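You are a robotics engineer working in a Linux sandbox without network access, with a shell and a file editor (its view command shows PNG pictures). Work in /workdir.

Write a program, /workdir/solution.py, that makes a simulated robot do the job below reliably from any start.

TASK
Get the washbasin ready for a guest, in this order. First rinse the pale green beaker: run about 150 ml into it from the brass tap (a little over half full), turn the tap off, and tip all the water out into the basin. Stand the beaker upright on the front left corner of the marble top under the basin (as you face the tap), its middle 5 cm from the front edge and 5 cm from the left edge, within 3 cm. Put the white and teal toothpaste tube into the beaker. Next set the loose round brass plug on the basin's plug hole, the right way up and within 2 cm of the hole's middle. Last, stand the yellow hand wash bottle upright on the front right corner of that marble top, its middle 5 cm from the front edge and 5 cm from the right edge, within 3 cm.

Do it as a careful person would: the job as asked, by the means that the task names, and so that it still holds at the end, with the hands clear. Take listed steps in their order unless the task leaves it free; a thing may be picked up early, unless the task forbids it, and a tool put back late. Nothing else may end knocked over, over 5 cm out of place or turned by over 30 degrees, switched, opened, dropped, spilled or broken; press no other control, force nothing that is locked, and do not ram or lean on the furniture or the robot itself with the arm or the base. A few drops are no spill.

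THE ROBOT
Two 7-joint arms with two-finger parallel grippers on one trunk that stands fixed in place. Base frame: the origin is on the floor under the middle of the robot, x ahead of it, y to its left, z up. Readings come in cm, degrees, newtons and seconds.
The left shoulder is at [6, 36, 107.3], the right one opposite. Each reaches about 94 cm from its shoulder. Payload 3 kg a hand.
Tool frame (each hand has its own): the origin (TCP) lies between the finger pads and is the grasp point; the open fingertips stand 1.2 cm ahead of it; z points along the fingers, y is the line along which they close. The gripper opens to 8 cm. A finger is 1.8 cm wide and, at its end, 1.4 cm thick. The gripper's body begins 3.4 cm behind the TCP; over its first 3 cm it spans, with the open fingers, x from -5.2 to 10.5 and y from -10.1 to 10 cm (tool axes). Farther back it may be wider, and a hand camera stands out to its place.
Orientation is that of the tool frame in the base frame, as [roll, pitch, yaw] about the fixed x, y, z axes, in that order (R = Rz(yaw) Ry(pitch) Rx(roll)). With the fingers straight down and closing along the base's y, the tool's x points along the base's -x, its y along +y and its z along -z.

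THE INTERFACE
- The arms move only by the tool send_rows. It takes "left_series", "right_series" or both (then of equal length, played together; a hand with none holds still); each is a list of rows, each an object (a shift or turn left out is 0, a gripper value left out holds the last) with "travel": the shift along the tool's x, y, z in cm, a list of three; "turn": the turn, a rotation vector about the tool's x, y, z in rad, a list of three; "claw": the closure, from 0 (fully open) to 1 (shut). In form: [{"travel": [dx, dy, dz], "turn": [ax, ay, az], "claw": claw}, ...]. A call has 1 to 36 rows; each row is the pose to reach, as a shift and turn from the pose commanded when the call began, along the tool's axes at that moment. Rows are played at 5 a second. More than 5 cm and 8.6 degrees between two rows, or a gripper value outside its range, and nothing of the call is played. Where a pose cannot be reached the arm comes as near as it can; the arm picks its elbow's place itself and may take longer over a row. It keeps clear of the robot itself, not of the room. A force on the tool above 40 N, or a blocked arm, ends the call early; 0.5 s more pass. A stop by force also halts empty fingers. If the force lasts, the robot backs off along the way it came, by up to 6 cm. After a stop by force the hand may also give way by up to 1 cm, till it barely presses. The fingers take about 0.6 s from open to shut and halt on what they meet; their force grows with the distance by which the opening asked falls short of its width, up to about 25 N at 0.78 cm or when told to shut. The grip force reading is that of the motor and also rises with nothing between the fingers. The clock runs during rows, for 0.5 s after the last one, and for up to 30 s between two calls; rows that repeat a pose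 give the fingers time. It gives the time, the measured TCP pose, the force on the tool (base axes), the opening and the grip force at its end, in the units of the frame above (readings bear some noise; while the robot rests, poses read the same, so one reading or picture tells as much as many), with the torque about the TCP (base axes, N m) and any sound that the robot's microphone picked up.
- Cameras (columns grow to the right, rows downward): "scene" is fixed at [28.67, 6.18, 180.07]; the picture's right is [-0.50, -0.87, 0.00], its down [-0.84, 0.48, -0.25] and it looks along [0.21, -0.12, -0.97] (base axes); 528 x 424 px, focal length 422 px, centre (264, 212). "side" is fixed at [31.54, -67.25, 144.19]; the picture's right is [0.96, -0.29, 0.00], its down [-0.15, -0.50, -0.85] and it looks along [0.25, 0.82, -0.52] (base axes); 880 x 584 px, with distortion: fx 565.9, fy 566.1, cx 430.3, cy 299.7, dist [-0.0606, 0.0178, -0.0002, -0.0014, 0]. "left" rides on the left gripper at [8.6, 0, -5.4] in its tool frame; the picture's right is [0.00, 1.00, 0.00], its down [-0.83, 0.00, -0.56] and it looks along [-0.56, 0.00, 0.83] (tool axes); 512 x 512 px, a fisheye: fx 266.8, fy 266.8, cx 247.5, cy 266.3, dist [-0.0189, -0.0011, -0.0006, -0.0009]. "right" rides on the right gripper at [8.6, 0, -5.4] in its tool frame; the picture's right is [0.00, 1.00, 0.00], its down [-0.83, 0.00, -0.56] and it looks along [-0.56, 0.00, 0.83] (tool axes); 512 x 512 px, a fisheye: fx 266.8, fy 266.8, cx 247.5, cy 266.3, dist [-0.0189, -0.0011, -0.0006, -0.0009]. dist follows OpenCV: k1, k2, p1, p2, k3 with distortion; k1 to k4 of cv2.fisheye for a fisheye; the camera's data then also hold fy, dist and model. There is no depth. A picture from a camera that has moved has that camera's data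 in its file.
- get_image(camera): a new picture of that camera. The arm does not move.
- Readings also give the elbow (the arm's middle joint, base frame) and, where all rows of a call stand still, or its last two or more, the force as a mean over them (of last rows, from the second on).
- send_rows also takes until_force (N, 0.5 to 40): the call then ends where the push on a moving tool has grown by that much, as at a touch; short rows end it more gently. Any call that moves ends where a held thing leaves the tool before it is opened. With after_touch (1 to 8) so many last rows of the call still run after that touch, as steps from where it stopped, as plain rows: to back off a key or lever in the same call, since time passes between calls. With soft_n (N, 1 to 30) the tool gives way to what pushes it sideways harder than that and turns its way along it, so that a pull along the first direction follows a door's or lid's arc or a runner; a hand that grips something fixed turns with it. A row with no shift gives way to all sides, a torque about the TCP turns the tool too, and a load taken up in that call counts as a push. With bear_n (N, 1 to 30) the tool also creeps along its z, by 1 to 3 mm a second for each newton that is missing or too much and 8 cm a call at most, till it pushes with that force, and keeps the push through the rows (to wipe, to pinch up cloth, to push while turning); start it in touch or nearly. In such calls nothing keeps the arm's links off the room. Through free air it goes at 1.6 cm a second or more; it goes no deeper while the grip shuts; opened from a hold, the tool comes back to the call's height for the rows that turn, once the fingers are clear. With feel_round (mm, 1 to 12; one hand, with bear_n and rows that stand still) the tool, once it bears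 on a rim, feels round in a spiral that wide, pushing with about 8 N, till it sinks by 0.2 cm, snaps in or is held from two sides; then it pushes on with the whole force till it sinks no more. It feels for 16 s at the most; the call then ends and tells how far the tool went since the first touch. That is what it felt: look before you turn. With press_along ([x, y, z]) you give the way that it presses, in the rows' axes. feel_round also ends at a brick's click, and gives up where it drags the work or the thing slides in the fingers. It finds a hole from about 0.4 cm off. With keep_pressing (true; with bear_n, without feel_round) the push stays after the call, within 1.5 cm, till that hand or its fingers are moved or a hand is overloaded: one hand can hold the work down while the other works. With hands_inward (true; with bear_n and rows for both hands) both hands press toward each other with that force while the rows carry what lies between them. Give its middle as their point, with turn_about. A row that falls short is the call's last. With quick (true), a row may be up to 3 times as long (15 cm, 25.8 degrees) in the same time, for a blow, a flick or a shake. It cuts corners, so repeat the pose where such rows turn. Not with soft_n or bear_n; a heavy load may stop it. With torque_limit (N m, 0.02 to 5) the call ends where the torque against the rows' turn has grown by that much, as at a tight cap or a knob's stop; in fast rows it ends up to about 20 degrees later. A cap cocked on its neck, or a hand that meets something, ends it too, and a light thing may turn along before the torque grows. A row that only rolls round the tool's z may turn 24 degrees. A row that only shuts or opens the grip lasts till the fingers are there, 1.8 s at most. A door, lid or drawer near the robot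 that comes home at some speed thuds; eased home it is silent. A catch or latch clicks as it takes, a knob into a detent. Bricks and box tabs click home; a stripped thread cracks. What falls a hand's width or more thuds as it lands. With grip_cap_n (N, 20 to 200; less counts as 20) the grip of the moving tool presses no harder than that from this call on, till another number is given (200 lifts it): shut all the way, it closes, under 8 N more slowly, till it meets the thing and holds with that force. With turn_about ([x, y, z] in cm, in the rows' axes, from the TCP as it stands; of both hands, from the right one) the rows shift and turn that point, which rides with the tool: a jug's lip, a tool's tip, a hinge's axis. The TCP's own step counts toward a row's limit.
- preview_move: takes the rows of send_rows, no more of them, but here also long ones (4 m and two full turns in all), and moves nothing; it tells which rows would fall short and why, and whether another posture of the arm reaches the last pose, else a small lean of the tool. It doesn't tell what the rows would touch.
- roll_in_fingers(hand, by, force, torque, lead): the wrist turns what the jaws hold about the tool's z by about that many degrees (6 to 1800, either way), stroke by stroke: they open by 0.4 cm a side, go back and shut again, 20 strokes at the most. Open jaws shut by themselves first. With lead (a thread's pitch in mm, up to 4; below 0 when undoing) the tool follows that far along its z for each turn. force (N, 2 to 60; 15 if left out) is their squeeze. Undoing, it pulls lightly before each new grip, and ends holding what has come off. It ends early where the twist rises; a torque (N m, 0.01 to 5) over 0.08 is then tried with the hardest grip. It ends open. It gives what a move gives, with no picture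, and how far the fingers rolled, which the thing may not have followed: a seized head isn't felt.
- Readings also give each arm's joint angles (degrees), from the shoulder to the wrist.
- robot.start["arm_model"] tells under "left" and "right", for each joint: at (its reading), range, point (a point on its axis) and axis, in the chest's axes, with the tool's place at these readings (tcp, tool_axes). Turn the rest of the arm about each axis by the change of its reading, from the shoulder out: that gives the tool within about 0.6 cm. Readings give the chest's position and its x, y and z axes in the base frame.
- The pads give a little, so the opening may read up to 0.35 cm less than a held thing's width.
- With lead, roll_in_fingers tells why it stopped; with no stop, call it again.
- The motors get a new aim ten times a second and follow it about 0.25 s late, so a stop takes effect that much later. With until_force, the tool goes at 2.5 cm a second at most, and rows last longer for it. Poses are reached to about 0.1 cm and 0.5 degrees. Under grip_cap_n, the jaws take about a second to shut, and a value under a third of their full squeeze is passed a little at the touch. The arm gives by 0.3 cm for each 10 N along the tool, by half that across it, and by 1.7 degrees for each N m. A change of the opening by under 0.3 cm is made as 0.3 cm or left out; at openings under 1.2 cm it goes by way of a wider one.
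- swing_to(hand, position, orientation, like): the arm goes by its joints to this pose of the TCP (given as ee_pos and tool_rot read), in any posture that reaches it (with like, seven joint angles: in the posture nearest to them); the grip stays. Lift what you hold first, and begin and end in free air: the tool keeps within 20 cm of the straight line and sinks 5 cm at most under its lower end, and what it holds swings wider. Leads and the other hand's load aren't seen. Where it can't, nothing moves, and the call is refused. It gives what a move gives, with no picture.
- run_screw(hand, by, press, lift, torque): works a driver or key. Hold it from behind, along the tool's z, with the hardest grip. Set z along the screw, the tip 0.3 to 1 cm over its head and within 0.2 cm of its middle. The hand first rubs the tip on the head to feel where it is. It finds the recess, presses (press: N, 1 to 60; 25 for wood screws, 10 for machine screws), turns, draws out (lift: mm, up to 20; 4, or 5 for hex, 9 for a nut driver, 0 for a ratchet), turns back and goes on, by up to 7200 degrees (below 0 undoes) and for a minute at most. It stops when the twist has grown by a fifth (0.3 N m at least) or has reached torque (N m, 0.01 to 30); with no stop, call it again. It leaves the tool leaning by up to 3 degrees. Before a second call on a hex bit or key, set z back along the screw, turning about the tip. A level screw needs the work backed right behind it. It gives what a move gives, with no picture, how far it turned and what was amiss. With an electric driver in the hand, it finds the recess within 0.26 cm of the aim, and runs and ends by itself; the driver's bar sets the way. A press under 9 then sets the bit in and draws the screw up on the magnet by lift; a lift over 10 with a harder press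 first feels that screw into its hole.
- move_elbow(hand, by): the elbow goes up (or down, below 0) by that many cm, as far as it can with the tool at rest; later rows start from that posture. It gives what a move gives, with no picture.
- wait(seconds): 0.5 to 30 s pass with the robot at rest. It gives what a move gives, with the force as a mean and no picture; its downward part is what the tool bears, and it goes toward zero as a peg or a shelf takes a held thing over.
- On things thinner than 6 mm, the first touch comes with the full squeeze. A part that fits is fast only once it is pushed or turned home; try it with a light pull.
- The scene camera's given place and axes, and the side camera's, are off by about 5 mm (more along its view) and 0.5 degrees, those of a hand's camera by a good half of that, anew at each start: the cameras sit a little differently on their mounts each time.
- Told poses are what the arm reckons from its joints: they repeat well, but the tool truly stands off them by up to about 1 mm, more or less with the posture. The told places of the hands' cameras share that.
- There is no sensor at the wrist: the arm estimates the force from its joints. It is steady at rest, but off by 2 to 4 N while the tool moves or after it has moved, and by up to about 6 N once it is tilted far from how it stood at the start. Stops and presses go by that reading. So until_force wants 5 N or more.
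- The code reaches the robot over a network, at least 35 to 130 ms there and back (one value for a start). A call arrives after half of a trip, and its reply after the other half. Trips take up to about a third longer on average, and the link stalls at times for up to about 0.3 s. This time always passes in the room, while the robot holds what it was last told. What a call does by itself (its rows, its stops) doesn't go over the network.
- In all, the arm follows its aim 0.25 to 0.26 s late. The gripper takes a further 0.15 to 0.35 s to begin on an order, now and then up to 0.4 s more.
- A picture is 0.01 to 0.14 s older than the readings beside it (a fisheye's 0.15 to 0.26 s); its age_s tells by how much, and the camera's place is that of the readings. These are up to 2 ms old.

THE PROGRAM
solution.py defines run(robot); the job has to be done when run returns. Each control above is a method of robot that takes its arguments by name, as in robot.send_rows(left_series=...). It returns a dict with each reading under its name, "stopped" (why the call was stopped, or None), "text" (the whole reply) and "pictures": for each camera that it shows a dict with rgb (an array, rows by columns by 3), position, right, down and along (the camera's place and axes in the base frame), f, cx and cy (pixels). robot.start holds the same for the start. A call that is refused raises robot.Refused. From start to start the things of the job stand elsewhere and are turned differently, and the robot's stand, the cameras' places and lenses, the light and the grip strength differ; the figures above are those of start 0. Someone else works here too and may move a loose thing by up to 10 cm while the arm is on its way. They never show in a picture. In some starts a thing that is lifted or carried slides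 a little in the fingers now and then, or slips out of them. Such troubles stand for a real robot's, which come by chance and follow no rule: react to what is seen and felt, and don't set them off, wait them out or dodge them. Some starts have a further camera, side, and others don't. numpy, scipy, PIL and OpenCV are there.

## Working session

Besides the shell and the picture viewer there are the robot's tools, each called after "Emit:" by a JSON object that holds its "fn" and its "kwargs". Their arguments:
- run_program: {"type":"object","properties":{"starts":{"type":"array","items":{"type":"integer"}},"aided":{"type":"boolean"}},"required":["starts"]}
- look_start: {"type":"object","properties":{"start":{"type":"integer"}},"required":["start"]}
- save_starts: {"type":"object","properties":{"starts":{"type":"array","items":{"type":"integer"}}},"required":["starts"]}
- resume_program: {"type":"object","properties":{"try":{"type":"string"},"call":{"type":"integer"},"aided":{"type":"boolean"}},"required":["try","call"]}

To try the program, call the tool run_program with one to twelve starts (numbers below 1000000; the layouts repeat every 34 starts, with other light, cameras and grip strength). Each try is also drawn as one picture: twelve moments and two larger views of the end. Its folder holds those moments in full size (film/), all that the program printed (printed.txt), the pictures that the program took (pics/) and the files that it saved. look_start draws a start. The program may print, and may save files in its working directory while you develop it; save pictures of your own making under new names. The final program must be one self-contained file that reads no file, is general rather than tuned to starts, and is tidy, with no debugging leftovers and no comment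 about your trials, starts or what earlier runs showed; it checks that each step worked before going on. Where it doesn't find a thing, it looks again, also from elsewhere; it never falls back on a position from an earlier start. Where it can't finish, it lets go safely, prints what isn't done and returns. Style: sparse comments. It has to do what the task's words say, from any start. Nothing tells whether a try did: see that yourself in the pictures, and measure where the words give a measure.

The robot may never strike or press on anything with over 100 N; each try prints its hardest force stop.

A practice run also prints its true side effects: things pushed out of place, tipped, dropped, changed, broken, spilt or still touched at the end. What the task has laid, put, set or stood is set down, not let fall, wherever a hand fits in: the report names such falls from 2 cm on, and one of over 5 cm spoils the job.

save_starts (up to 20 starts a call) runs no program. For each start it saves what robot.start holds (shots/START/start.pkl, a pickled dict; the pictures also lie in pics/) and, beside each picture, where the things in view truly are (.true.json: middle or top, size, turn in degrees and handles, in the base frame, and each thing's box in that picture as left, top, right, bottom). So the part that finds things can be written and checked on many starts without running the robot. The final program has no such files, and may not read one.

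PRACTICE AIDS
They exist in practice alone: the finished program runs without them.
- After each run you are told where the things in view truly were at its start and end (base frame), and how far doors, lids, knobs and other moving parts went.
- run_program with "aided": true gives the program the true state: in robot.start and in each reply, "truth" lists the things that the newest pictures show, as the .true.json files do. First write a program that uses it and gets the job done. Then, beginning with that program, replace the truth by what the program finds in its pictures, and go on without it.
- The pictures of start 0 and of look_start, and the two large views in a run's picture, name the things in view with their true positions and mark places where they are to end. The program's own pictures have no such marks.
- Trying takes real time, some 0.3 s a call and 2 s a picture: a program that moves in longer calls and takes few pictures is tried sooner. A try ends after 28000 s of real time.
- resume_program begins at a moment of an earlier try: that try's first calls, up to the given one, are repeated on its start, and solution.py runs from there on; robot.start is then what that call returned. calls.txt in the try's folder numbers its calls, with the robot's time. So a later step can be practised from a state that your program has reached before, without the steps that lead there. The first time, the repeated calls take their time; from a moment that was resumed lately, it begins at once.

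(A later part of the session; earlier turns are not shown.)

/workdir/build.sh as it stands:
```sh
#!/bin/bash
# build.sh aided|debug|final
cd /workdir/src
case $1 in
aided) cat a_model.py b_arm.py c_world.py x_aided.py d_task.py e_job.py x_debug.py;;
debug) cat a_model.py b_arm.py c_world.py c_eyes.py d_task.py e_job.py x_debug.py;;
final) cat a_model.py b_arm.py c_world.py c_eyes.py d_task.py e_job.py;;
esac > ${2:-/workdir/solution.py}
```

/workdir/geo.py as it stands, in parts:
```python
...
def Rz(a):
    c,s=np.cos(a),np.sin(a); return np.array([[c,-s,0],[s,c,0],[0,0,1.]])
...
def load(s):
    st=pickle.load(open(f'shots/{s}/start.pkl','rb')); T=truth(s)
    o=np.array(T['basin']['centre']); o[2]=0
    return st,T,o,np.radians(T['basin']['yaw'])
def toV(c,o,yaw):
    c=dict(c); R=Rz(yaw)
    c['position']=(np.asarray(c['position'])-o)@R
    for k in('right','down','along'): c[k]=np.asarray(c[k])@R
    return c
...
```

```bash
cd /workdir; cat src/b_arm.py src/c_world.py
```

```text
class Trouble(Exception):
    """A step went wrong and has to be looked at and tried again."""


class Halted(Trouble):
    """A motion ended before its goal."""


@dataclass
class Path:
    """Tool poses joined by straight lines, with what the hand holds (in its frame) or goes to take."""
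    poses: list
    gap: float = 8.0
    load: Thing = None
    target: str = None
    cost: float = 0.0
    hold: Thing = None

    def samples(self, start):
        P, R = [start[0][None]], [start[1][None]]
        for (p0, R0), (p1, R1) in zip([start] + self.poses, self.poses):
            turn = rotvec(R0.T @ R1)
            n = int(max(np.linalg.norm(p1 - p0) / 1.5, np.degrees(np.linalg.norm(turn)) / 4)) + 1
            t = np.arange(1, n + 1)[:, None] / n
            P.append(p0 + t * (p1 - p0))
            R.append(R0 @ Rotation.from_rotvec(t * turn).as_matrix())
        return np.concatenate(P), np.concatenate(R)


@dataclass
class Plan:
    first: np.ndarray
    last: np.ndarray
    paths: list
    cost: float


def shortfall(value, least, ample):
    """Cost of a margin: none when it is ample, infinite below the least."""
    return np.where(value < least, np.inf, (np.maximum(ample - value, 0) / (ample - least)) ** 2)


class Arm:
    """One arm: its readings, its collision-checked plans and its motions, in the vanity frame."""

    def __init__(self, name, world):
        self.name, self.world = name, world
        start = world.robot.start
        self.kin = Kinematics(start['arm_model'][name], np.array(start['chest position']))
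        self.other = None
        self.hold = None

    def read(self, key):
        return self.world.readings[f'{self.name}_{key}']

    @property
    def q(self):
        return np.radians(self.read('joint angles'))

    @property
    def gap(self):
        return self.read('finger_gap')

    @property
    def pose(self):
        R = Rotation.from_euler('xyz', self.read('tool_rot'), degrees=True).as_matrix()
        return self.world.from_base(np.array(self.read('ee_pos'))), self.world.axes.T @ R

    def hand(self, p, R, gap):
        s = hand_spheres(self.kin.side, gap)
        return p[..., None, :] + apply(R[..., None, :, :], s[:, :3]), s[:, 3]

    def body(self):
        """Spheres around the whole arm as it stands, in the base frame."""
        links, radii = self.kin.links(self.q)
        p, R = self.kin.pose(self.q)
        ends = p + np.array([[0, 0, -3], [0, -7, -7], [0, 7, -7], [8, 0, -6], [0, 0, -13]]) @ R.T
        foot = self.kin.shoulder - np.outer([0, 11, 22], Z)
        return np.vstack([links, ends, foot]), np.r_[radii, 6, 5, 5, 3, 6, 9, 9, 9]

    def robot_margin(self, q):
        """Clearance of the forearm and hand from the rest of the robot."""
        links, radii = self.kin.links(q)
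        p, R = self.kin.pose(q)
        hand, hand_radii = self.hand(p, R, 8)
        C, r = np.concatenate([links[..., 2:, :], hand[..., 8::2, :]], -2), np.r_[radii[2:], hand_radii[8::2]]
        d = np.minimum(box_distance(C, (-22, -51, 0), (17.5, 51, 74)), segment_distance(C, (-16, 0, 74), (-16, 0, 160)) - 9)
        for centre, radius in zip(*self.other.body()):
            d = np.minimum(d, segment_distance(C, centre, centre) - radius)
        far, far_radii = C[..., 8:, :], r[8:]
        own = segment_distance(far, self.kin.shoulder, self.kin.shoulder - 30 * Z) - 8
        for i in range(2):
            own = np.minimum(own, np.linalg.norm(far - links[..., i:i + 1, :], axis=-1) - radii[i])
        return np.minimum((d - r).min(-1), (own - far_radii).min(-1))

    def link_margin(self, q):
        links, radii = self.kin.links(q)
        return (self.world.distance(self.world.from_base(links), self.hold and self.hold.name) - radii).min(-1)

    def margin(self, q):
        p, R = self.kin.pose(q)
        hand, radii = self.hand(p, R, self.gap)
        in_room = np.minimum((self.world.distance(self.world.from_base(hand)) - radii).min(-1), self.link_margin(q))
        return np.minimum(in_room, self.robot_margin(q))

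    def path_cost(self, path, P, R):
        hand, radii = self.hand(P, R, path.gap)
        touched = path.target, path.load and path.load.name
        above = top_distance(hand) - radii
        around = self.world.distance(hand, *touched, top=False) - radii
        cost = path.cost + 3 * shortfall(around.min(), 0.2, 2.5) + 2 * shortfall(above.min(), 0.2, 1.5)
        if path.load:
            skin = P[:, None] + apply(R[:, None], path.load.skin())
            free = self.world.distance(skin, *touched, top=False).min(1)
            cost += 2 * shortfall(free.min() - min(free[0], free[-1], 1.0), -0.35, 0)
        return float(cost)

    def course_cost(self, Q):
        Q = Q[:, ::-2]
        slack = np.degrees(self.kin.slack(Q)).min(1)
        elbow = self.kin.links(Q)[0][..., 3:5, 2].mean(-1).min(1) - self.kin.shoulder[2]
        return (3 * shortfall(slack, 4, 22) + 3 * shortfall(np.degrees(Q[..., 3]).min(1), 33, 55)
                + 3 * shortfall(self.link_margin(Q).min(1), 1, 6) + 3 * shortfall(self.robot_margin(Q).min(1), 2, 8)
                + shortfall(elbow, -5, 22) + 0.1 * np.abs(np.diff(Q, axis=1)).max(2, initial=0).sum(1))

    def plan(self, stages, anywhere=False):
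        """Beam search through stages, each of which offers paths that go on from the one before.

        With anywhere, the first path may begin in any posture that reaches its first pose.
        """
        beam = [Plan(self.q, self.q, [Path([self.pose], hold=self.hold)], 0.0)]
        for stage in stages:
            offers = []
            for before in {id(plan.paths[-1]): plan.paths[-1] for plan in beam}.values():
                plans = [plan for plan in beam if plan.paths[-1] is before]
                for path in stage(before):
                    P, R = path.samples(path.poses[0] if anywhere else before.poses[-1])
                    cost = self.path_cost(path, P, R)
                    if np.isfinite(cost):
                        offers.append((plans[0].cost + cost, cost, path, P, R, plans))
            grown = []
            for _, cost, path, P, R, plans in sorted(offers, key=lambda offer: offer[0]):
                P, R = self.world.to_base(P), self.world.axes @ R
                if anywhere:
                    plans = [Plan(q, q, [], 0.3 * np.abs(q - self.q).max()) for q in self.good_postures(P[0], R[0])]
                if plans:
                    Q, sound = self.kin.trace(np.array([plan.last for plan in plans]), P[None], R[None])
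                    costs = np.where(sound, cost + self.course_cost(Q), np.inf) + [plan.cost for plan in plans]
                    grown += [Plan(plans[i].first, Q[i, -1], plans[i].paths + [path], costs[i])
                              for i in np.argsort(costs)[:6] if np.isfinite(costs[i])]
                if len({id(plan.paths[-1]) for plan in grown}) >= 16:
                    break
            beam, anywhere = sorted(grown, key=lambda plan: plan.cost)[:40], False
            if not beam:
                raise Trouble(f'the {self.name} arm finds no free way')
        best = beam[0]
        best.paths = best.paths[-len(stages):]
        return best

    def good_postures(self, p, R):
        Q = self.kin.postures(p, R)
        if not len(Q):
            return []
        costs = self.course_cost(Q[:, None])
        kept = []
        for i in np.argsort(costs)[:np.isfinite(costs).sum()]:
            if len(kept) < 14 and all(np.abs(Q[i] - q).max() > 0.2 for q in kept):
                kept.append(Q[i])
        return kept

    def route(self, goal):
        """Postures from here to a goal with free straight joint lines between them (a lazy roadmap)."""
        start, rng = self.q, np.random.default_rng(0)
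        ends = self.margin(np.array([start, goal]))
        for count, ample in ((0, 4.0), (150, 4.0), (600, 2.5)):
            blend = start + rng.uniform(0, 1, (count, 1)) * (goal - start)
            vias = blend + rng.normal(size=(count, 7)) * rng.uniform(0.05, 0.7, (count, 1))
            vias = vias[(self.kin.slack(vias) > 0.15) & (self.margin(vias) > ample + 1)] if count else vias
            nodes = np.vstack([start, goal, vias])
            length = np.linalg.norm((nodes[:, None] - nodes) * [1.5, 1.5, 1.2, 1.2, 0.7, 0.7, 0.5], axis=-1) + 0.2
            free = set()
            for _ in range(count + 1):
                total, before = dijkstra(length, indices=0, return_predecessors=True)
                if not np.isfinite(total[1]):
                    break
                chain = [1]
                while chain[0]:
                    chain.insert(0, before[chain[0]])
                for a, b in set(zip(chain, chain[1:])) - free:
                    line = np.linspace(nodes[a], nodes[b], int(length[a, b] / 0.04) + 2)
                    away = np.abs(line[:, None] - nodes[:2]).max(-1)
                    if np.any(self.margin(line) < np.minimum((ends - 0.4 + 4 * away).min(1), ample)):
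                        length[a, b] = length[b, a] = np.inf
                        break
                    free.add((a, b))
                else:
                    return nodes[chain]
        raise Trouble(f'the {self.name} arm finds no free route')

    def travel(self, goal):
        nodes = self.route(goal)
        for a, b in zip(nodes, nodes[1:]):
            self.swing(a, b)

    def swing(self, a, b):
        """Follow a straight joint line in hops so short that the robot adds no detour of its own."""
        P = self.kin.pose(np.linspace(a, b, 20))[0]
        hops = int(max(np.abs(b - a).max() / 0.8, np.linalg.norm(np.diff(P, axis=0), axis=1).sum() / 25)) + 1
        for q in np.linspace(a, b, hops + 1)[1:]:
            p, R = self.kin.pose(q)
            if np.abs(q - self.q).max() < 0.01:
                continue
            reply = self.world.call('swing_to', hand=self.name, position=p.tolist(), like=np.degrees(q).tolist(),
                                    orientation=Rotation.from_matrix(R).as_euler('xyz', degrees=True).tolist())
            if reply['stopped'] or np.abs(q - self.q).max() > 0.35:
                raise Halted(f'the {self.name} arm missed its posture: {reply["stopped"]}')

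    def rows(self, rows, **options):
        return self.world.call('send_rows', **{f'{self.name}_series': rows}, **options)

    def move(self, p, R, speed=12.0, spin=25.0, start=None, **options):
        """Move the tool straight to a pose, easing in and out; returns why it stopped early, if it did."""
        p0, R0 = start or self.pose
        shift, turn = R0.T @ (p - p0), rotvec(R0.T @ R)
        count = int(5 * max(np.linalg.norm(shift) / speed, np.degrees(np.linalg.norm(turn)) / spin)) + 1
        if count > 33:
            halfway = p0 + R0 @ shift / 2, R0 @ Rotation.from_rotvec(turn / 2).as_matrix()
            return self.move(*halfway, speed, spin, start, **options) or self.move(p, R, speed, spin, **options)
        pace = np.convolve(np.ones(count), np.ones(1 if 'until_force' in options else 3))
        steps = np.cumsum(pace) / pace.sum()
        stopped = self.rows([{'travel': (t * shift).tolist(), 'turn': (t * turn).tolist()} for t in steps], **options)['stopped']
        if not stopped and np.linalg.norm(self.pose[0] - p) > 1.2:
            return 'fell short'
        return stopped

    def follow(self, poses, **options):
        for p, R in poses:
            stopped = self.move(p, R, **options)
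            if stopped:
                raise Halted(f'the {self.name} arm stopped: {stopped}')

    def open(self, gap):
        if abs(self.gap - gap) > 0.3:
            self.rows([{'claw': 1 - gap / 8}] * 2)

    def shut(self, force=200):
        self.rows([{'claw': 1}] * 3, grip_cap_n=force)


class World:
    """The link to the robot, the vanity's place in the base frame and the loose things' last known poses."""

    def __init__(self, robot):
        self.robot, self.readings = robot, dict(robot.start)
        self.origin, self.axes = np.zeros(3), np.eye(3)
        self.things = {}

    def call(self, control, **arguments):
        try:
            reply = getattr(self.robot, control)(**arguments)
        except self.robot.Refused as refusal:
            raise Halted(f'{control} was refused: {refusal}') from refusal
        self.readings.update(reply)
        return reply

    def from_base(self, P):
        return (P - self.origin) @ self.axes

    def to_base(self, P):
        return self.origin + P @ self.axes.T

    def distance(self, P, *touched, top=True):
        d = [room_distance(P)] + [thing.distance(P) for name, thing in self.things.items() if name not in touched]
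        if top:
            d.append(top_distance(P))
        if 'lever' not in touched:
            d.append(lever_distance(P))
        return np.min(d, axis=0)
```

```bash
cd /workdir; cat src/d_task.py src/e_job.py src/x_aided.py src/x_debug.py; cat mock.py dbg.py
```

```text
BEAKER_GOAL = np.array([FRONT_X + 5, LEFT_Y - 5, TOP_Z])
BOTTLE_GOAL = np.array([FRONT_X + 5, RIGHT_Y + 5, TOP_Z])
RELAY_SPOT = np.array([FRONT_X + 3.8, LEFT_Y - 8.6, TOP_Z])
PLUG_GOAL = np.array([0, 0, HOLE_Z])
BEAKER_FLOOR = 0.5
CARRY_Z = RIM_Z + 2.0
WATER_ML = 150
ML_PER_N = 1000 / 9.81
OPENING = {'beaker': 8.0, 'tube': 4.5, 'plug': 4.5, 'bottle': 5.5}
HELD_GAP = {'beaker': (6.4, 7.5), 'tube': (0.15, 2.2), 'plug': (0.8, 2.4), 'bottle': (1.8, 3.0)}


def flat(v):
    return v * [1, 1, 0]


def pointing(R):
    """The level direction toward which the fingers lean."""
    return unit(flat(R[:, 2]) - 0.01 * flat(R[:, 0]))


def holding(hold, foot, R):
    """The tool pose with axes R that brings a held thing's foot to a place."""
    return foot - R @ hold.p, R


def grasps(thing, tilts):
    """Stage: from a pose with a good view of an upright thing to the pose that grips it."""
    inward = bearing(-thing.p)
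    if thing.name == 'tube':
        heads = bearing(thing.R[:, 0]) + np.array([0, 180])
    else:
        heads = inward + np.arange(-90, 91, 15)

    def stage(_):
        for head in heads:
            for tilt in tilts:
                R, ahead = tool_axes(head, tilt, 180 * (tilt > 65)), heading(head)
                if thing.name == 'beaker':
                    p = thing.at(thing.height - (2.2 if tilt > 85 else 1.2)) - ahead * min(tilt / 100, 0.5)
                    way = [p - 10 * ahead + 7 * Z, p - 5 * ahead + 0.8 * Z]
                else:
                    p = thing.at(thing.height + {'tube': -2.0, 'plug': 0.2, 'bottle': -0.7}[thing.name])
                    way = [p - 10 * R[:, 2], p - 4 * R[:, 2]]
                yield Path([(w, R) for w in way + [p]], OPENING[thing.name], target=thing.name, hold=thing.seen_from(p, R))
    return stage


def carried(before, poses, cost=0.0, target=None):
    return Path(poses, np.mean(HELD_GAP[before.hold.name]), before.hold, target, cost, before.hold)


def lifted(before, height):
    """Poses that take the held thing off the basin's side and raise its foot to a height."""
    p, R = before.poses[-1]
    thing = before.hold.carried_to(p, R)
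    if thing.p[2] > height - 0.2:
        return []
    reach = np.hypot(*thing.p[:2])
    outward = unit(flat(thing.p)) * (np.clip(RIM_R + 1.2 + np.max(SHAPES[thing.name], 0)[1] - reach, 0, 3.5) if reach > RIM_R else 0)
    first = min(1.2, height - thing.p[2])
    return [(p + first * Z + 0.3 * outward, R), (p + first * Z + outward, R), (p + (height - thing.p[2]) * Z + outward, R)]


def turns(before, most=90):
    """Tool axes that keep the held thing upright, each with its turn about the vertical."""
    R = before.poses[-1][1]
    lean = np.cross(R @ before.hold.R[:, 2], Z)
    upright = rot(lean, np.arcsin(np.linalg.norm(lean))) @ R if np.linalg.norm(lean) > 1e-6 else R
    return [(angle, rotd(Z, angle) @ upright) for angle in np.arange(-most, most + 1, 15)]


def along_top(goal):
    """Stage: carry a thing low over the top, around the basin, and stand it at a goal."""
    def stage(before):
        rise = lifted(before, TOP_Z + 1.5)
        p, R0 = rise[-1] if rise else before.poses[-1]
        foot = p + R0 @ before.hold.p
        span = wrap(bearing(goal) - bearing(foot))
        least = RIM_R + 1.1 + np.max(SHAPES[before.hold.name], 0)[1]
        for angle, R in turns(before):
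            poses = list(rise)
            for t in np.linspace(0, 1, int(abs(span) / 15) + 2)[1:]:
                at = flat(foot + t * (goal - foot))
                at = unit(at) * max(np.linalg.norm(at), least) + (TOP_Z + 1.5) * Z
                poses.append(holding(before.hold, at, rotd(Z, angle * (t - 1)) @ R))
            yield carried(before, poses + [holding(before.hold, goal, R)], abs(angle) / 90)
    return stage


def over_basin(goal, into=None):
    """Stage: carry a thing over the basin and lower it at a goal."""
    def stage(before):
        rise = lifted(before, CARRY_Z)
        p, R0 = rise[-1] if rise else before.poses[-1]
        middle = flat(p + goal) / 2
        middle *= min(1, 9 / np.linalg.norm(middle))
        for angle, R in turns(before, 120):
            poses = [holding(before.hold, middle + CARRY_Z * Z, rotd(Z, -angle / 2) @ R),
                     holding(before.hold, flat(goal) + CARRY_Z * Z, R), holding(before.hold, goal, R)]
            yield carried(before, rise + poses, abs(angle) / 90, into)
    return stage


def onto_hole(before):
    """Stage: bring the plug to the plug hole, the hand no more tilted than the bowl allows."""
    rise = lifted(before, CARRY_Z)
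    for angle, upright in turns(before):
        ahead, tilt = pointing(upright), np.degrees(np.arccos(-upright[2, 2]))
        for lean in {0, min(0, 25 - tilt), np.clip(22 - tilt, -15, 15)}:
            R = rotd(upright[:, 1], -lean) @ upright
            goal = PLUG_GOAL + 2.2 * np.sin(np.radians(abs(lean))) * Z
            feet = [CARRY_Z * Z - 6 * ahead, goal + 4 * Z - ahead, goal + 1.5 * Z, goal]
            yield carried(before, rise + [holding(before.hold, f, R) for f in feet], abs(angle) / 90 + abs(lean) / 10)


def under_tap(before):
    """Stage: hold the beaker under the outlet, from the side away from the lever."""
    rise = lifted(before, CARRY_Z)
    for angle, R in turns(before, 135):
        ahead = pointing(R)
        if -10 <= bearing(ahead) <= 80:
            at = flat(OUTLET) - 0.8 * ahead
            feet = [at - 5 * ahead + CARRY_Z * Z, at + (OUTLET[2] - 7 - before.hold.height) * Z]
            yield carried(before, rise + [holding(before.hold, f, R) for f in feet], abs(bearing(ahead) - 45) / 30)


def tipping(before):
    """Stage: tip the beaker sideways about its lip over the middle of the bowl, and right it again."""
    for angle, R in turns(before, 45)[::2]:
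        ahead = pointing(R)
        for side in (-70, 70):
            way = rotd(Z, side) @ ahead
            lip = before.hold.at(before.hold.height) + 3.5 * R.T @ way
            for height in (98, 102, 106):
                poses = []
                for tip in (0, 30, 55, 75, 95, 118):
                    tipped = rotd(np.cross(Z, way), tip) @ R
                    poses.append((np.array([-4, -1, height]) + way * 1.5 - 2 * ahead - tipped @ lip, tipped))
                yield carried(before, poses + poses[-2::-1], abs(angle) / 60 + (height - 98) / 4)


def letting_go(before):
    """Stage: draw the open hand back from what it has set down."""
    p, R = before.poses[-1]
    name = before.hold.name
    back = 6 * unit(Z - pointing(R)) if name == 'beaker' else -5 * R[:, 2]
    yield Path([(p + back, R), (p + 2 * back, R)], OPENING[name], target=name)


def on_lever(angle, p, R):
    turn = rotd(Y, angle)
    return LEVER_PIVOT + turn @ (p - LEVER_PIVOT), turn @ R


def lever_grasps(_):
    """Stage: pinch the lever's end from the left and pull it."""
    p = LEVER_PIVOT - 6.7 * Z
    for head in (-20, -28, -36):
        for tilt in (68, 75, 82):
            R = tool_axes(head, tilt)
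            poses = [(p - 11 * R[:, 2], R), (p - 3 * R[:, 2], R), (p, R), on_lever(16, p, R)]
            yield Path(poses, 3.5, target='lever')


class Job:
    def __init__(self, robot):
        self.world = World(robot)
        self.left, self.right = Arm('left', self.world), Arm('right', self.world)
        self.left.other, self.right.other = self.right, self.left
        self.eyes = Eyes(self.world)
        self.things = self.world.things

    def park(self, arm):
        """Fold an arm and turn it away from the washbasin."""
        postures = np.radians([(a, -45, 0, 130, 0, 95, 0) for a in range(-150, 151, 10)])
        reach = self.world.from_base(arm.kin.pose(postures)[0])
        apart = np.minimum(np.linalg.norm(reach[:, :2] - (-10, 0), axis=1), 60)
        cost = shortfall(arm.margin(postures), 3, 12) + (60 - apart) / 8 + 0.3 * np.abs(postures[:, 0] - arm.q[0])
        arm.travel(postures[np.argmin(cost)])

    def pick(self, arm, name, tilts, stages):
        """Take a thing, looking at it again from close by just before the fingers go in."""
        for _ in range(5):
            thing = self.things[name]
            plan = arm.plan([grasps(thing, tilts)] + stages, anywhere=True)
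            arm.travel(plan.first)
            arm.open(OPENING[name])
            seen = self.eyes.confirm(arm, name)
            if np.linalg.norm(seen.p - thing.p) > 1.0:
                continue
            poses = [(p + seen.p - thing.p, R) for p, R in plan.paths[0].poses]
            arm.follow(poses[1:2], speed=8)
            if not arm.move(*poses[2], speed=2.5, until_force=7):
                arm.shut()
                low, high = HELD_GAP[name]
                if low < arm.gap < high:
                    arm.hold = seen.seen_from(*arm.pose)
                    return
            arm.open(OPENING[name])
            arm.follow(poses[1::-1], speed=6)
        raise Trouble(f'the {name} could not be gripped')

    def set_down(self, arm, stages):
        path, away = arm.plan(stages + [letting_go]).paths
        p, R = path.poses[-1]
        arm.follow(path.poses[:-1], speed=8)
        arm.follow([(p + 1.2 * Z, R)], speed=6)
        arm.move(p - 0.2 * Z, R, speed=1.0, until_force=6)
        name = arm.hold.name
        self.things[name] = arm.hold.carried_to(*arm.pose)
        arm.open(OPENING[name])
        arm.hold = None
        arm.follow(away.poses[:1], speed=5)
        arm.follow(away.poses[1:])
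        self.eyes.confirm(arm, name)

    def weigh(self, seconds=0.5):
        reply = self.world.call('wait', seconds=seconds)
        return reply['time_s'] - seconds / 2, -reply['right_mean force'][2] * ML_PER_N

    def fill(self):
        arm = self.left
        plan = arm.plan([lever_grasps], anywhere=True)
        view, near, grip, _ = plan.paths[0].poses
        arm.open(3.5)
        arm.travel(plan.first)
        self.eyes.confirm(arm, 'lever')
        arm.follow([near], speed=8)
        arm.follow([grip], speed=2.5, until_force=7)
        arm.shut(20)
        self.weigh()
        _, empty = self.weigh(1)
        opened, closed = on_lever(11, *grip), on_lever(-5, *grip)
        arm.move(*opened, speed=3, start=grip)
        log = [self.weigh()]
        while True:
            log.append(self.weigh())
            (t0, w0), (t1, w1) = log[-2:]
            rate = (w1 - w0) / (t1 - t0)
            print('fill', round(t1, 2), round(w1 - empty, 1), round(rate, 1))
            if w1 - empty + rate * 2.0 > WATER_ML or len(log) > 25:
                break
        arm.move(*closed, speed=3, start=opened)
        print('closed', arm.read('contact_force'), arm.pose[0], self.weigh()[1] - empty, self.weigh(2)[1] - empty)
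        arm.move(*grip, start=closed)
        arm.open(3.5)
        arm.follow([near, view], speed=6)
        self.eyes.confirm(arm, 'lever')
        self.park(arm)

    def rinse(self):
        arm = self.right
        stages = [under_tap, tipping, over_basin(BEAKER_GOAL), letting_go]
        try:
            arm.plan([grasps(self.things['beaker'], (50, 57))] + stages, anywhere=True)
        except Trouble:
            self.pick(self.left, 'beaker', (20, 30, 40), [along_top(RELAY_SPOT), letting_go])
            self.set_down(self.left, [along_top(RELAY_SPOT)])
            self.park(self.left)
        self.pick(arm, 'beaker', (50, 57), stages)
        arm.follow(arm.plan(stages).paths[0].poses, speed=8)
        self.fill()
        poses = arm.plan(stages[1:]).paths[0].poses
        arm.follow(poses[:2], speed=5, spin=20)
        for pose in poses[2:6]:
            arm.follow([pose], speed=4, spin=12)
            print('pour', self.weigh(), self.weigh())
        self.weigh(2)
        arm.follow(poses[6:])
        self.set_down(arm, [over_basin(BEAKER_GOAL)])

    def run(self):
        self.eyes.locate()
        self.park(self.left)
        self.park(self.right)
        self.rinse()
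        arm = self.right
        goal = self.things['beaker'].at(BEAKER_FLOOR)
        for name, tilts, stage in (('tube', (0, 12, 24), over_basin(goal, 'beaker')), ('plug', (20, 27, 34, 41), onto_hole),
                                   ('bottle', (0, 15, 30, 42), along_top(BOTTLE_GOAL))):
            self.pick(arm, name, tilts, [stage, letting_go])
            self.set_down(arm, [stage])
        self.park(arm)


def run(robot):
    Job(robot).run()


TRUE_NAME = {'beaker': 'rinsing beaker', 'tube': 'toothpaste tube', 'plug': 'basin plug', 'bottle': 'hand wash bottle', 'lever': 'tap lever'}
class Eyes:
    def __init__(self, world): self.world = world
    def take(self, truth):
        T = {t['name']: t for t in (truth['things'] if isinstance(truth, dict) else truth)}
        for n, full in TRUE_NAME.items():
            if full in T and n != 'lever':
                t = T[full]; c = self.world.from_base(np.array(t['centre'])); c[2] = t['foot_top_z'][0]
                self.world.things[n] = Thing(n, c, self.world.axes.T @ rotd(Z, t['yaw']))
        return T
    def locate(self):
        tr = self.world.robot.start['truth']
        T = {t['name']: t for t in (tr['things'] if isinstance(tr, dict) else tr)}
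        self.world.origin = flat(np.array(T['basin']['centre'])); self.world.axes = rotd(Z, T['basin']['yaw'])
        self.take(tr)
    def confirm(self, arm, name):
        T = self.take(self.world.call('get_image', camera=arm.name)['truth'])
        t = T.get(TRUE_NAME[name], {})
        print('   true', name, self.world.from_base(np.array(t['centre'])).round(2) if t else None, t.get('tilt'), t.get('now'))
        return self.world.things.get(name)


import pickle as _pickle, time as _time, traceback as _tb
np.set_printoptions(precision=2, suppress=True, linewidth=200)
_LOG, _PICS = [], []
_call0 = World.call
def _call(self, control, **k):
    q0 = {h: self.readings[h + '_joint angles'] for h in ('left', 'right')}
    import sys
    f = sys._getframe(1); chain = []
    while f and len(chain) < 9:
        if f.f_code.co_name not in ('rows', 'follow', 'move', 'swing', '_call', 'run', '<module>', '<listcomp>') and 'solution' in f.f_code.co_filename: chain.append(f.f_code.co_name)
        f = f.f_back
    r = _call0(self, control, **k)
    _LOG.append((control, k, q0, {a: b for a, b in r.items() if a not in ('pictures', 'truth')}))
    if control == 'get_image':
        _PICS.append((len(_LOG), k['camera'], r['pictures'][k['camera']], r.get('truth'), dict((a, b) for a, b in self.readings.items() if a not in ('pictures', 'truth', 'text', 'arm_model')), chain))
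    elif control != 'wait':
        h = k.get('hand') or ('left' if 'left_series' in k else 'right')
        e = '' if control != 'swing_to' else 'dq %.1f' % np.abs(np.array(k['like']) - r[h + '_joint angles']).max()
        extra = [l for l in r['text'].split('\n') if l.split(':')[0] not in r]
        print(f"#{len(_LOG)} {r['time_s']:.1f} {'<'.join(chain[:3])} {h[0]}", self.from_base(np.array(r[h + '_ee_pos'])).round(1), 'q', np.round(r[h + '_joint angles']).astype(int), 'F', r[h + '_contact_force'], 'gap', r[h + '_finger_gap'], r[h + '_gripper_force'], e, r['stopped'] or '', extra or '', r.get('sound', ''))
    return r
World.call = _call
_plan0 = Arm.plan
def _plan(self, stages, anywhere=False):
    t = _time.time()
    try: p = _plan0(self, stages, anywhere)
    except Trouble: print('  plan failed', self.name, round(_time.time() - t, 1)); raise
    print('  plan', self.name, 'cost %.2f' % p.cost, 't %.1f' % (_time.time() - t), [(round(bearing(np.cross(x.poses[-1][1][:, 1], Z))), round(np.degrees(np.arccos(-x.poses[-1][1][2, 2]))), round(float(x.cost), 1)) for x in p.paths])
    return p
Arm.plan = _plan
_run0 = run
def run(robot):
    s = robot.start
    for c, p in s['pictures'].items(): _PICS.append((0, c, p, s.get('truth'), dict((a, b) for a, b in s.items() if a not in ('pictures', 'truth', 'text')), []))
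    try: _run0(robot)
    finally:
        if not getattr(robot, 'mock', False): _pickle.dump((_LOG, _PICS), open('xlog.pkl', 'wb'))
# kinematic mock of the robot to check planning offline
import sys,os,importlib.util,io,contextlib,time
os.environ['OMP_NUM_THREADS']='1'; os.environ['OPENBLAS_NUM_THREADS']='1'
from geo import load
import numpy as np
from scipy.spatial.transform import Rotation as Rot
os.system('./build.sh aided /tmp/mock_solution_%d.py'%os.getpid())
spec=importlib.util.spec_from_file_location('S','/tmp/mock_solution_%d.py'%os.getpid()); S=importlib.util.module_from_spec(spec); sys.modules['S']=S; spec.loader.exec_module(S)
class Mock:
    mock=True
    class Refused(Exception): pass
    def __init__(s,n,edit=None):
        st,T,o,y=load(n); s.T=T; s.o=o; s.Rv=S.rot(S.Z,y)
        for k,v in (edit or {}).items():
            t=T[S.TRUE_NAME[k]]; t['centre']=list(o+s.Rv@np.array([v[0],v[1],t['centre'][2]]))
            if len(v)>2: t['yaw']=v[2]+np.degrees(y)
        st['truth']=list(T.values()); s.start=st; s.t=0; s.w=0
        s.K={h:S.Kinematics(st['arm_model'][h],np.array(st['chest position'])) for h in('left','right')}
        s.q={h:np.radians(st[h+'_joint angles']) for h in s.K}; s.gap={h:8. for h in s.K}; s.held={}
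        s.th={n:S.Thing(n,np.array(T[f]['centre'][:2]+[76.6]),S.rotd(S.Z,T[f]['yaw'])) for n,f in S.TRUE_NAME.items() if n!='lever'}
    def reply(s):
        s.t+=1; r=dict(stopped=None,text='',time_s=s.t)
        for h,k in s.K.items():
            p,R=k.pose(s.q[h]); r.update({h+'_ee_pos':p.tolist(),h+'_tool_rot':Rot.from_matrix(R).as_euler('xyz',degrees=True).tolist(),h+'_joint angles':np.degrees(s.q[h]).tolist(),h+'_finger_gap':s.gap[h],h+'_gripper_force':0,h+'_contact_force':[0,0,0],h+'_mean force':[0,0,-s.w]})
            if h in s.held: s.th[s.held[h].name]=s.held[h].carried_to(p,R)
        return r
    def wait(s,seconds):
        p=(s.K['left'].pose(s.q['left'])[0]-s.o)@s.Rv
        if s.gap['left']==1.15 and p[0]<15: s.w+=0.13
        return s.reply()
    def swing_to(s,hand,position,orientation,like): s.q[hand]=np.radians(like); return s.reply()
    def get_image(s,camera):
        r=s.reply(); r['pictures']={camera:None}
        r['truth']=[dict(name=S.TRUE_NAME[n],centre=t.at(t.height/2).tolist(),foot_top_z=[t.p[2]],yaw=S.bearing(t.R[:,0])) for n,t in s.th.items()]; return r
    def send_rows(s,**k):
        h='left' if 'left_series' in k else 'right'; rows=k[h+'_series']; K=s.K[h]; p,R=K.pose(s.q[h])
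        assert len(rows)<=36
        tv=np.array([[0,0,0]]+[r.get('travel',[0,0,0]) for r in rows],float); tn=np.array([[0,0,0]]+[r.get('turn',[0,0,0]) for r in rows],float)
        assert np.linalg.norm(np.diff(tv,axis=0),axis=1).max()<5 and np.degrees(np.linalg.norm(np.diff(tn,axis=0),axis=1)).max()<8.6
        Q,ok=K.trace(s.q[h][None],(p+tv@R.T)[None],(R@Rot.from_rotvec(tn).as_matrix())[None]); s.q[h]=Q[0,-1]
        if K.slack(Q).min()<0: print('LIMIT')
        c=rows[-1].get('claw')
        if c is not None:
            s.gap[h]=8*(1-c); s.held.pop(h,None)
            if c==1:
                s.gap[h]=1.15
                for n,t in s.th.items():
                    if t.distance(p)<1 and (n!='beaker' or p[2]<t.p[2]+9): s.held[h]=t.seen_from(p,R); s.gap[h]=np.mean(S.HELD_GAP[n])
        return s.reply()
def trial(n,edit=None,verbose=False):
    buf=io.StringIO(); t=time.time(); err=''
    with contextlib.redirect_stdout(sys.stdout if verbose else buf):
        try: S.run(Mock(n,edit))
        except S.Trouble as e: err='TROUBLE '+str(e)
    L=buf.getvalue().split('\n')
    pl=[l.split() for l in L if l.startswith('  plan')]
    print(n,edit or '','%.0fs'%(time.time()-t),'calls',sum(l.startswith('#') for l in L),' '.join(p[1][0]+(p[3] if p[1]!='failed' else '') for p in pl),err,[l for l in L if 'LIMIT' in l or 'not done' in l.lower()] or '',flush=True)
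if __name__=='__main__':
    v='-v' in sys.argv
    for a in sys.argv[1:]:
        if a!='-v': trial(int(a),verbose=v)
from mock import *
def explain(arm,plan):
    q=plan.first; pose=plan.paths[0].poses[0] if np.abs(q-arm.q).max()>1e-6 else arm.pose
    print('total %.1f'%plan.cost)
    for path in plan.paths:
        P,R=path.samples(pose); pose=path.poses[-1]
        Q,ok=arm.kin.trace(q[None],arm.world.to_base(P)[None],(arm.world.axes@R)[None]); Q=Q[0]; q=Q[-1]
        hand,r=arm.hand(P,R,path.gap); t=(path.target,path.load and path.load.name)
        sl=np.degrees(np.minimum(Q-arm.kin.limits[:,0],arm.kin.limits[:,1]-Q)).min(0)
        print('  head %4.0f tilt %3.0f own %.1f pc %.1f around %.1f top %.1f | slack %.0f(j%d) q4 %.0f link %.1f robot %.1f elbow %.0f cc %.1f'%(S.bearing(S.pointing(R[-1])),np.degrees(np.arccos(-R[-1][2,2])),path.cost,arm.path_cost(path,P,R),(arm.world.distance(hand,*t,top=False)-r).min(),(S.top_distance(hand)-r).min(),sl.min(),sl.argmin()+1,np.degrees(Q[:,3].min()),arm.link_margin(Q).min(),arm.robot_margin(Q).min(),arm.kin.links(Q)[0][:,3:5,2].mean(-1).min()-107.3,arm.course_cost(Q[None])[0]),np.degrees(q).round().astype(int))
def setup(n,edit=None):
    with contextlib.redirect_stdout(io.StringIO()):
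        j=S.Job(Mock(n,edit)); j.eyes.locate(); j.park(j.left); j.park(j.right)
    return j
S.Arm.plan=S._plan0
```

View /workdir/start0/pics/000_side.png

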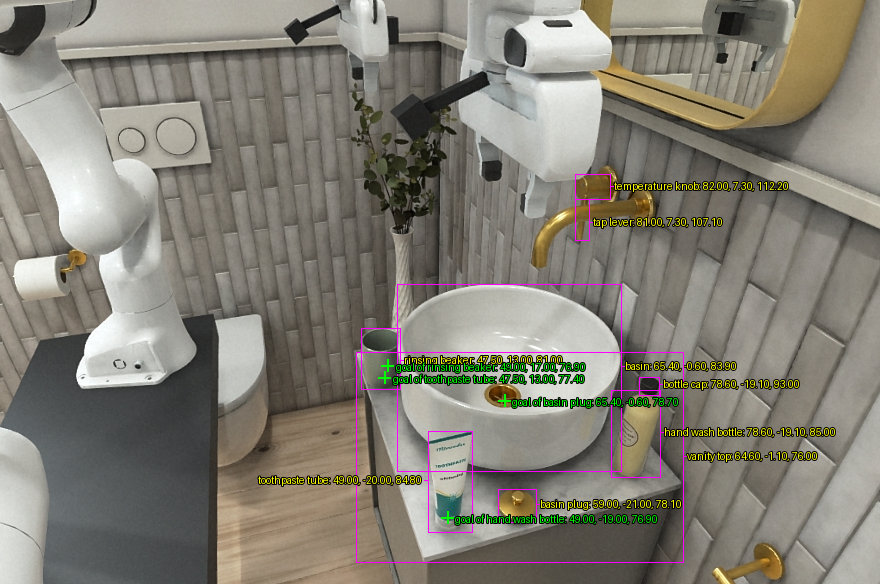

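```bash
cd /workdir; cat geo.py mont.py tab.py; python3 - <<'E'
from geo import *
import numpy as np
for s in range(34):
    st,T,o,y=load(s)
    f=lambda n: np.round(toV(np.array(T[n]['centre']),o,y)[:2],1).tolist() if n in T else None
    print(s,np.round(o[:2],1),round(np.degrees(y)),list(st['pictures']),'bk',f('rinsing beaker'),'tube',f('toothpaste tube'),round(T['toothpaste tube']['yaw']-np.degrees(y)) if 'toothpaste tube' in T else None,'plug',f('basin plug'),'bot',f('hand wash bottle'))
E
```

```text
import numpy as np, pickle, json, glob, cv2
from scipy.spatial.transform import Rotation as Rot
from scipy.optimize import least_squares
from tab import truth
def Rz(a):
    c,s=np.cos(a),np.sin(a); return np.array([[c,-s,0],[s,c,0],[0,0,1.]])
def project(c,P):
    P=np.asarray(P,float)
    R=np.array([c['right'],c['down'],c['along']])
    q=(P-np.asarray(c['position']))@R.T
    x,y,z=q[...,0],q[...,1],q[...,2]
    m=c.get('model')
    if m=='fisheye':
        r=np.hypot(x,y)+1e-9; t=np.arctan2(r,z); k=c['dist']; t2=t*t
        d=t*(1+t2*(k[0]+t2*(k[1]+t2*(k[2]+t2*k[3]))))
        a,b=x/r*d,y/r*d
    else:
        a,b=x/z,y/z
        if m:
            k1,k2,p1,p2,k3=c['dist']; r2=a*a+b*b; g=1+r2*(k1+r2*(k2+r2*k3))
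            a,b=a*g+2*p1*a*b+p2*(r2+2*a*a), b*g+p1*(r2+2*b*b)+2*p2*a*b
    return np.stack([c['cx']+c['f']*a,c['cy']+c.get('fy',c['f'])*b],-1)
def ray(c,uv):
    uv=np.asarray(uv,float)
    a=(uv[...,0]-c['cx'])/c['f']; b=(uv[...,1]-c['cy'])/c.get('fy',c['f'])
    m=c.get('model')
    if m=='fisheye':
        d=np.hypot(a,b)+1e-9; t=d.copy(); k=c['dist']
        for _ in range(8):
            t2=t*t; t=d/(1+t2*(k[0]+t2*(k[1]+t2*(k[2]+t2*k[3]))))
        v=np.stack([a/d*np.sin(t),b/d*np.sin(t),np.cos(t)],-1)
    else:
        if m:
            k1,k2,p1,p2,k3=c['dist']; a0,b0=a,b
            for _ in range(10):
                r2=a*a+b*b; g=1+r2*(k1+r2*(k2+r2*k3))
                a,b=(a0-2*p1*a*b-p2*(r2+2*a*a))/g,(b0-p1*(r2+2*b*b)-2*p2*a*b)/g
        v=np.stack([a,b,np.ones_like(a)],-1); v/=np.linalg.norm(v,axis=-1,keepdims=True)
    return v@np.array([c['right'],c['down'],c['along']])
def load(s):
    st=pickle.load(open(f'shots/{s}/start.pkl','rb')); T=truth(s)
    o=np.array(T['basin']['centre']); o[2]=0
    return st,T,o,np.radians(T['basin']['yaw'])
def toV(c,o,yaw):
    c=dict(c); R=Rz(yaw)
    c['position']=(np.asarray(c['position'])-o)@R
    for k in('right','down','along'): c[k]=np.asarray(c[k])@R
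    return c
def look_at(c,P,fov_cm,n=400,up=(0,0,1)):
    "virtual pinhole crop centred on P"
    p=np.asarray(c['position']); a=np.asarray(P)-p; D=np.linalg.norm(a); a=a/D
    r=np.cross(a,up); r/=np.linalg.norm(r); d=np.cross(a,r)
    v=dict(position=p,right=r,down=d,along=a,f=n*D/fov_cm,cx=n/2,cy=n/2)
    uu,vv=np.meshgrid(np.arange(n),np.arange(n))
    m=project(c,p+ray(v,np.stack([uu,vv],-1))*50).astype(np.float32)
    v['rgb']=cv2.remap(np.ascontiguousarray(c['rgb']),m[...,0],m[...,1],cv2.INTER_CUBIC)
    return v
def tri(obs):
    A=np.zeros((3,3)); b=np.zeros(3)
    for c,uv in obs:
        d=ray(c,uv); M=np.eye(3)-np.outer(d,d); A+=M; b+=M@np.asarray(c['position'])
    P=np.linalg.solve(A,b)
    return P,[np.round(project(c,P)-uv,1) for c,uv in obs]
def draw(img,c,P,col=(255,0,0),r=1):
    for u in np.atleast_2d(project(c,P)):
        if np.all(np.abs(u)<5000): cv2.circle(img,(int(u[0]*16),int(u[1]*16)),int(r*16),col,-1,cv2.LINE_AA,4)
def line(img,c,P,col=(255,0,0),closed=False):
    u=project(c,P); cv2.polylines(img,[np.round(np.clip(u,-5000,5000)*16).astype(np.int32)],closed,col,1,cv2.LINE_AA,4)
import sys,cv2,numpy as np
def mont(files,cols,out,scale=1.0,labels=None):
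    ims=[cv2.imread(f) if isinstance(f,str) else f for f in files]
    ims=[cv2.resize(i,None,fx=scale,fy=scale,interpolation=cv2.INTER_AREA if scale<1 else cv2.INTER_CUBIC) for i in ims]
    h=max(i.shape[0] for i in ims); w=max(i.shape[1] for i in ims)
    rows=(len(ims)+cols-1)//cols
    M=np.zeros((rows*h,cols*w,3),np.uint8)
    for k,i in enumerate(ims):
        r,c=divmod(k,cols); M[r*h:r*h+i.shape[0],c*w:c*w+i.shape[1]]=i
        if labels: cv2.putText(M,str(labels[k]),(c*w+4,r*h+16),0,0.55,(0,255,255),2)
    cv2.imwrite(out,M)
if __name__=='__main__':
    out=sys.argv[1]; cols=int(sys.argv[2]); sc=float(sys.argv[3]); fs=sys.argv[4:]
    mont(fs,cols,out,sc,[f.split('/')[-1][:-4] for f in fs])
import json,glob,pickle,os,sys
import numpy as np
def truth(s):
    T={}
    for f in glob.glob(f'shots/{s}/pics/*.true.json'):
        for t in json.load(open(f))['things']:
            T.setdefault(t['name'],t)
    return T
if __name__=='__main__':
  S=sorted(int(x) for x in os.listdir('shots'))
  for s in S:
    T=truth(s); st=pickle.load(open(f'shots/{s}/start.pkl','rb'))
    print(s,list(st['pictures']), st['left_ee_pos'],st['right_ee_pos'], st['chest position'], st['pictures']['scene']['position'], st['pictures']['scene']['rgb'].shape)
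    for n,t in T.items():
        print('    ',n,t.get('centre',t.get('top')),t.get('size'),t.get('yaw'),t.get('tilt'),t.get('axis',''),t.get('pivot',''),t.get('now',''))Traceback (most recent call last):
  File "<stdin>", line 6, in <module>
  File "<stdin>", line 5, in <lambda>
  File "/workdir/geo.py", line 45, in toV
    c=dict(c); R=Rz(yaw)
TypeError: cannot convert dictionary update sequence element #0 to a sequence
```

```bash
cd /workdir; python3 - <<'E'
from geo import *
import numpy as np
for s in range(34):
    st,T,o,y=load(s)
    f=lambda n: np.round(((np.array(T[n]['centre'])-o)@Rz(y))[:2],1).tolist() if n in T else None
    print(s,np.round(o[:2],1),round(np.degrees(y)),'side' in st['pictures'],'bk',f('rinsing beaker'),'tube',f('toothpaste tube'),round(T['toothpaste tube']['yaw']-np.degrees(y)) if 'toothpaste tube' in T else None,'plug',f('basin plug'),'bot',f('hand wash bottle'))
E
```

```text
0 [65.4 -0.6] 0 True bk [-17.9, 13.6] tube [-16.4, -19.4] 0 plug [-6.4, -20.4] bot [13.2, -18.5]
1 [60.4  4.4] 0 True bk [-10.9, 18.8] tube [-16.4, -19.4] 0 plug [-6.4, -20.4] bot [13.2, -18.5]
2 [53.7 10.5] 45 True bk [-13.6, 19.2] tube [-16.3, -19.4] 0 plug [-6.4, -20.4] bot [13.2, -18.6]
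3 [60.4 -5.6] 0 True bk [-13.0, 17.8] tube [-16.4, -19.4] 0 plug [-6.4, -20.4] bot [13.3, -20.9]
4 [65.4  4.4] 0 True bk [-10.9, 18.8] tube [-16.4, -19.4] 0 plug [-0.7, -19.5] bot [9.0, -20.1]
5 [55.4 -0.6] 0 True bk [-16.7, 18.0] tube [-16.4, -19.4] 0 plug [-6.4, -20.4] bot [13.2, -18.5]
6 [53.7 10.5] 45 True bk [-13.7, 18.4] tube [-16.4, -19.5] 0 plug [-6.4, -20.4] bot [13.2, -18.6]
7 [65.4 -0.6] 0 True bk [-7.5, 20.0] tube [-16.4, -19.4] 0 plug [-8.3, -20.5] bot [6.9, -21.2]
8 [60.4  4.4] 0 True bk [-10.9, 18.8] tube [-16.4, -19.4] 0 plug [-6.4, -20.4] bot [13.2, -18.5]
9 [55.4 -0.6] 0 True bk [-12.5, 19.0] tube [-16.4, -19.4] 0 plug [-6.4, -20.4] bot [14.5, -21.1]
10 [55.4 -0.6] 0 True bk [-13.8, 20.1] tube [-16.4, -19.4] 0 plug [-0.4, -20.2] bot [15.3, -19.4]
11 [60.4  4.4] 0 True bk [-10.9, 18.8] tube [-16.4, -19.4] 0 plug [-3.3, -20.5] bot [6.3, -21.3]
12 [65.4 -0.6] 0 True bk [-9.3, 18.8] tube [-16.4, -19.4] 0 plug [-5.2, -21.9] bot [17.2, -21.2]
13 [65.4 -0.6] 0 True bk [-8.1, 20.0] tube [-16.4, -19.4] 0 plug [-6.4, -20.4] bot [9.2, -19.3]
14 [53.7 10.5] 45 True bk [-10.9, 18.8] tube [-16.3, -19.4] 0 plug [-9.2, -18.1] bot [12.1, -19.0]
15 [60.4  4.4] 0 True bk [-17.9, 15.5] tube [-16.4, -19.4] 0 plug [-6.4, -20.4] bot [17.0, -20.2]
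16 [60.8 24.6] 45 True bk [-10.9, 18.8] tube [-16.4, -19.4] 0 plug [-6.4, -20.4] bot [12.0, -18.6]
17 [60.4  4.4] 0 True bk [-18.2, 16.9] tube [-16.4, -19.4] 0 plug [-6.4, -20.4] bot [3.4, -20.7]
18 [70.4  4.4] 0 True bk [-10.9, 18.8] tube [-16.4, -19.4] 0 plug [-18.8, -12.7] bot [8.8, -21.4]
19 [60.4  4.4] 0 True bk [-14.7, 18.1] tube [-16.4, -19.4] 0 plug [-6.4, -20.4] bot [6.3, -20.7]
20 [55.4 -0.6] 0 True bk [-17.3, 17.7] tube [-16.4, -19.4] 0 plug [-9.0, -18.2] bot [13.2, -18.5]
21 [60.4  4.4] 0 True bk [-10.9, 18.8] tube [-16.4, -19.4] 0 plug [-6.4, -20.4] bot [6.8, -19.2]
22 [60.4  4.4] 0 True bk [-17.9, 18.7] tube [-16.4, -19.4] 0 plug [-6.4, -20.4] bot [9.5, -20.9]
23 [60.4 -5.6] 0 True bk [-14.3, 18.0] tube [-16.4, -19.4] 0 plug [-5.4, -21.7] bot [16.9, -18.5]
24 [60.4  4.4] 0 True bk [-6.9, 19.7] tube [-17.1, -19.5] -158 plug [-6.4, -20.4] bot [10.5, -20.5]
25 [53.7 10.5] 45 True bk [-11.0, 18.7] tube [-16.4, -19.5] 0 plug [-6.4, -20.4] bot [6.5, -19.5]
26 [53.7 10.5] 45 True bk [-18.2, 19.0] tube [-15.8, -20.1] 87 plug [-6.4, -20.4] bot [8.1, -19.4]
27 [70.4  4.4] 0 True bk [-17.7, 16.3] tube [-16.4, -19.4] 0 plug [-6.4, -20.4] bot [3.2, -20.1]
28 [60.8 17.5] 45 True bk [-14.4, 19.8] tube [-16.4, -19.4] 0 plug [-4.6, -19.9] bot [4.0, -20.4]
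29 [55.4  4.4] 0 True bk [-15.4, 19.0] tube [-16.4, -19.4] 0 plug [-6.4, -20.4] bot [10.6, -20.6]
30 [60.8 24.6] 45 True bk [-10.9, 18.8] tube [-16.4, -19.4] 0 plug [-6.4, -20.4] bot [13.2, -18.5]
31 [70.4  4.4] 0 True bk [-10.9, 18.8] tube [-16.4, -19.4] 0 plug [-18.8, -11.8] bot [12.9, -20.6]
32 [70.4  4.4] 0 True bk [-15.6, 17.7] tube [-16.4, -19.4] 0 plug [-8.2, -19.5] bot [7.8, -20.2]
33 [53.7 17.5] 45 True bk [-8.8, 19.9] tube [-16.3, -19.4] 0 plug [-3.5, -20.5] bot [13.3, -18.5]
```

```bash
cd /workdir; sed -i 's/(50, 57)/(50, 57, 72)/g' src/e_job.py; python3 mock.py 0 2 5; ./build.sh aided
```

```text
0  24s calls 119 r4.95 r4.95 r4.13 l2.51 r1.99 r0.53 r0.73 r0.19 r6.94 r6.15 r1.95 r0.77  
2  21s calls 23 r12.40 r12.40 r8.76 l4.71 TROUBLE the left arm finds no free route 
5  27s calls 118 r4.70 r4.70 r4.09 l2.76 r2.23 r0.80 r1.39 r0.49 r6.41 r4.58 r2.41 r1.22  
```

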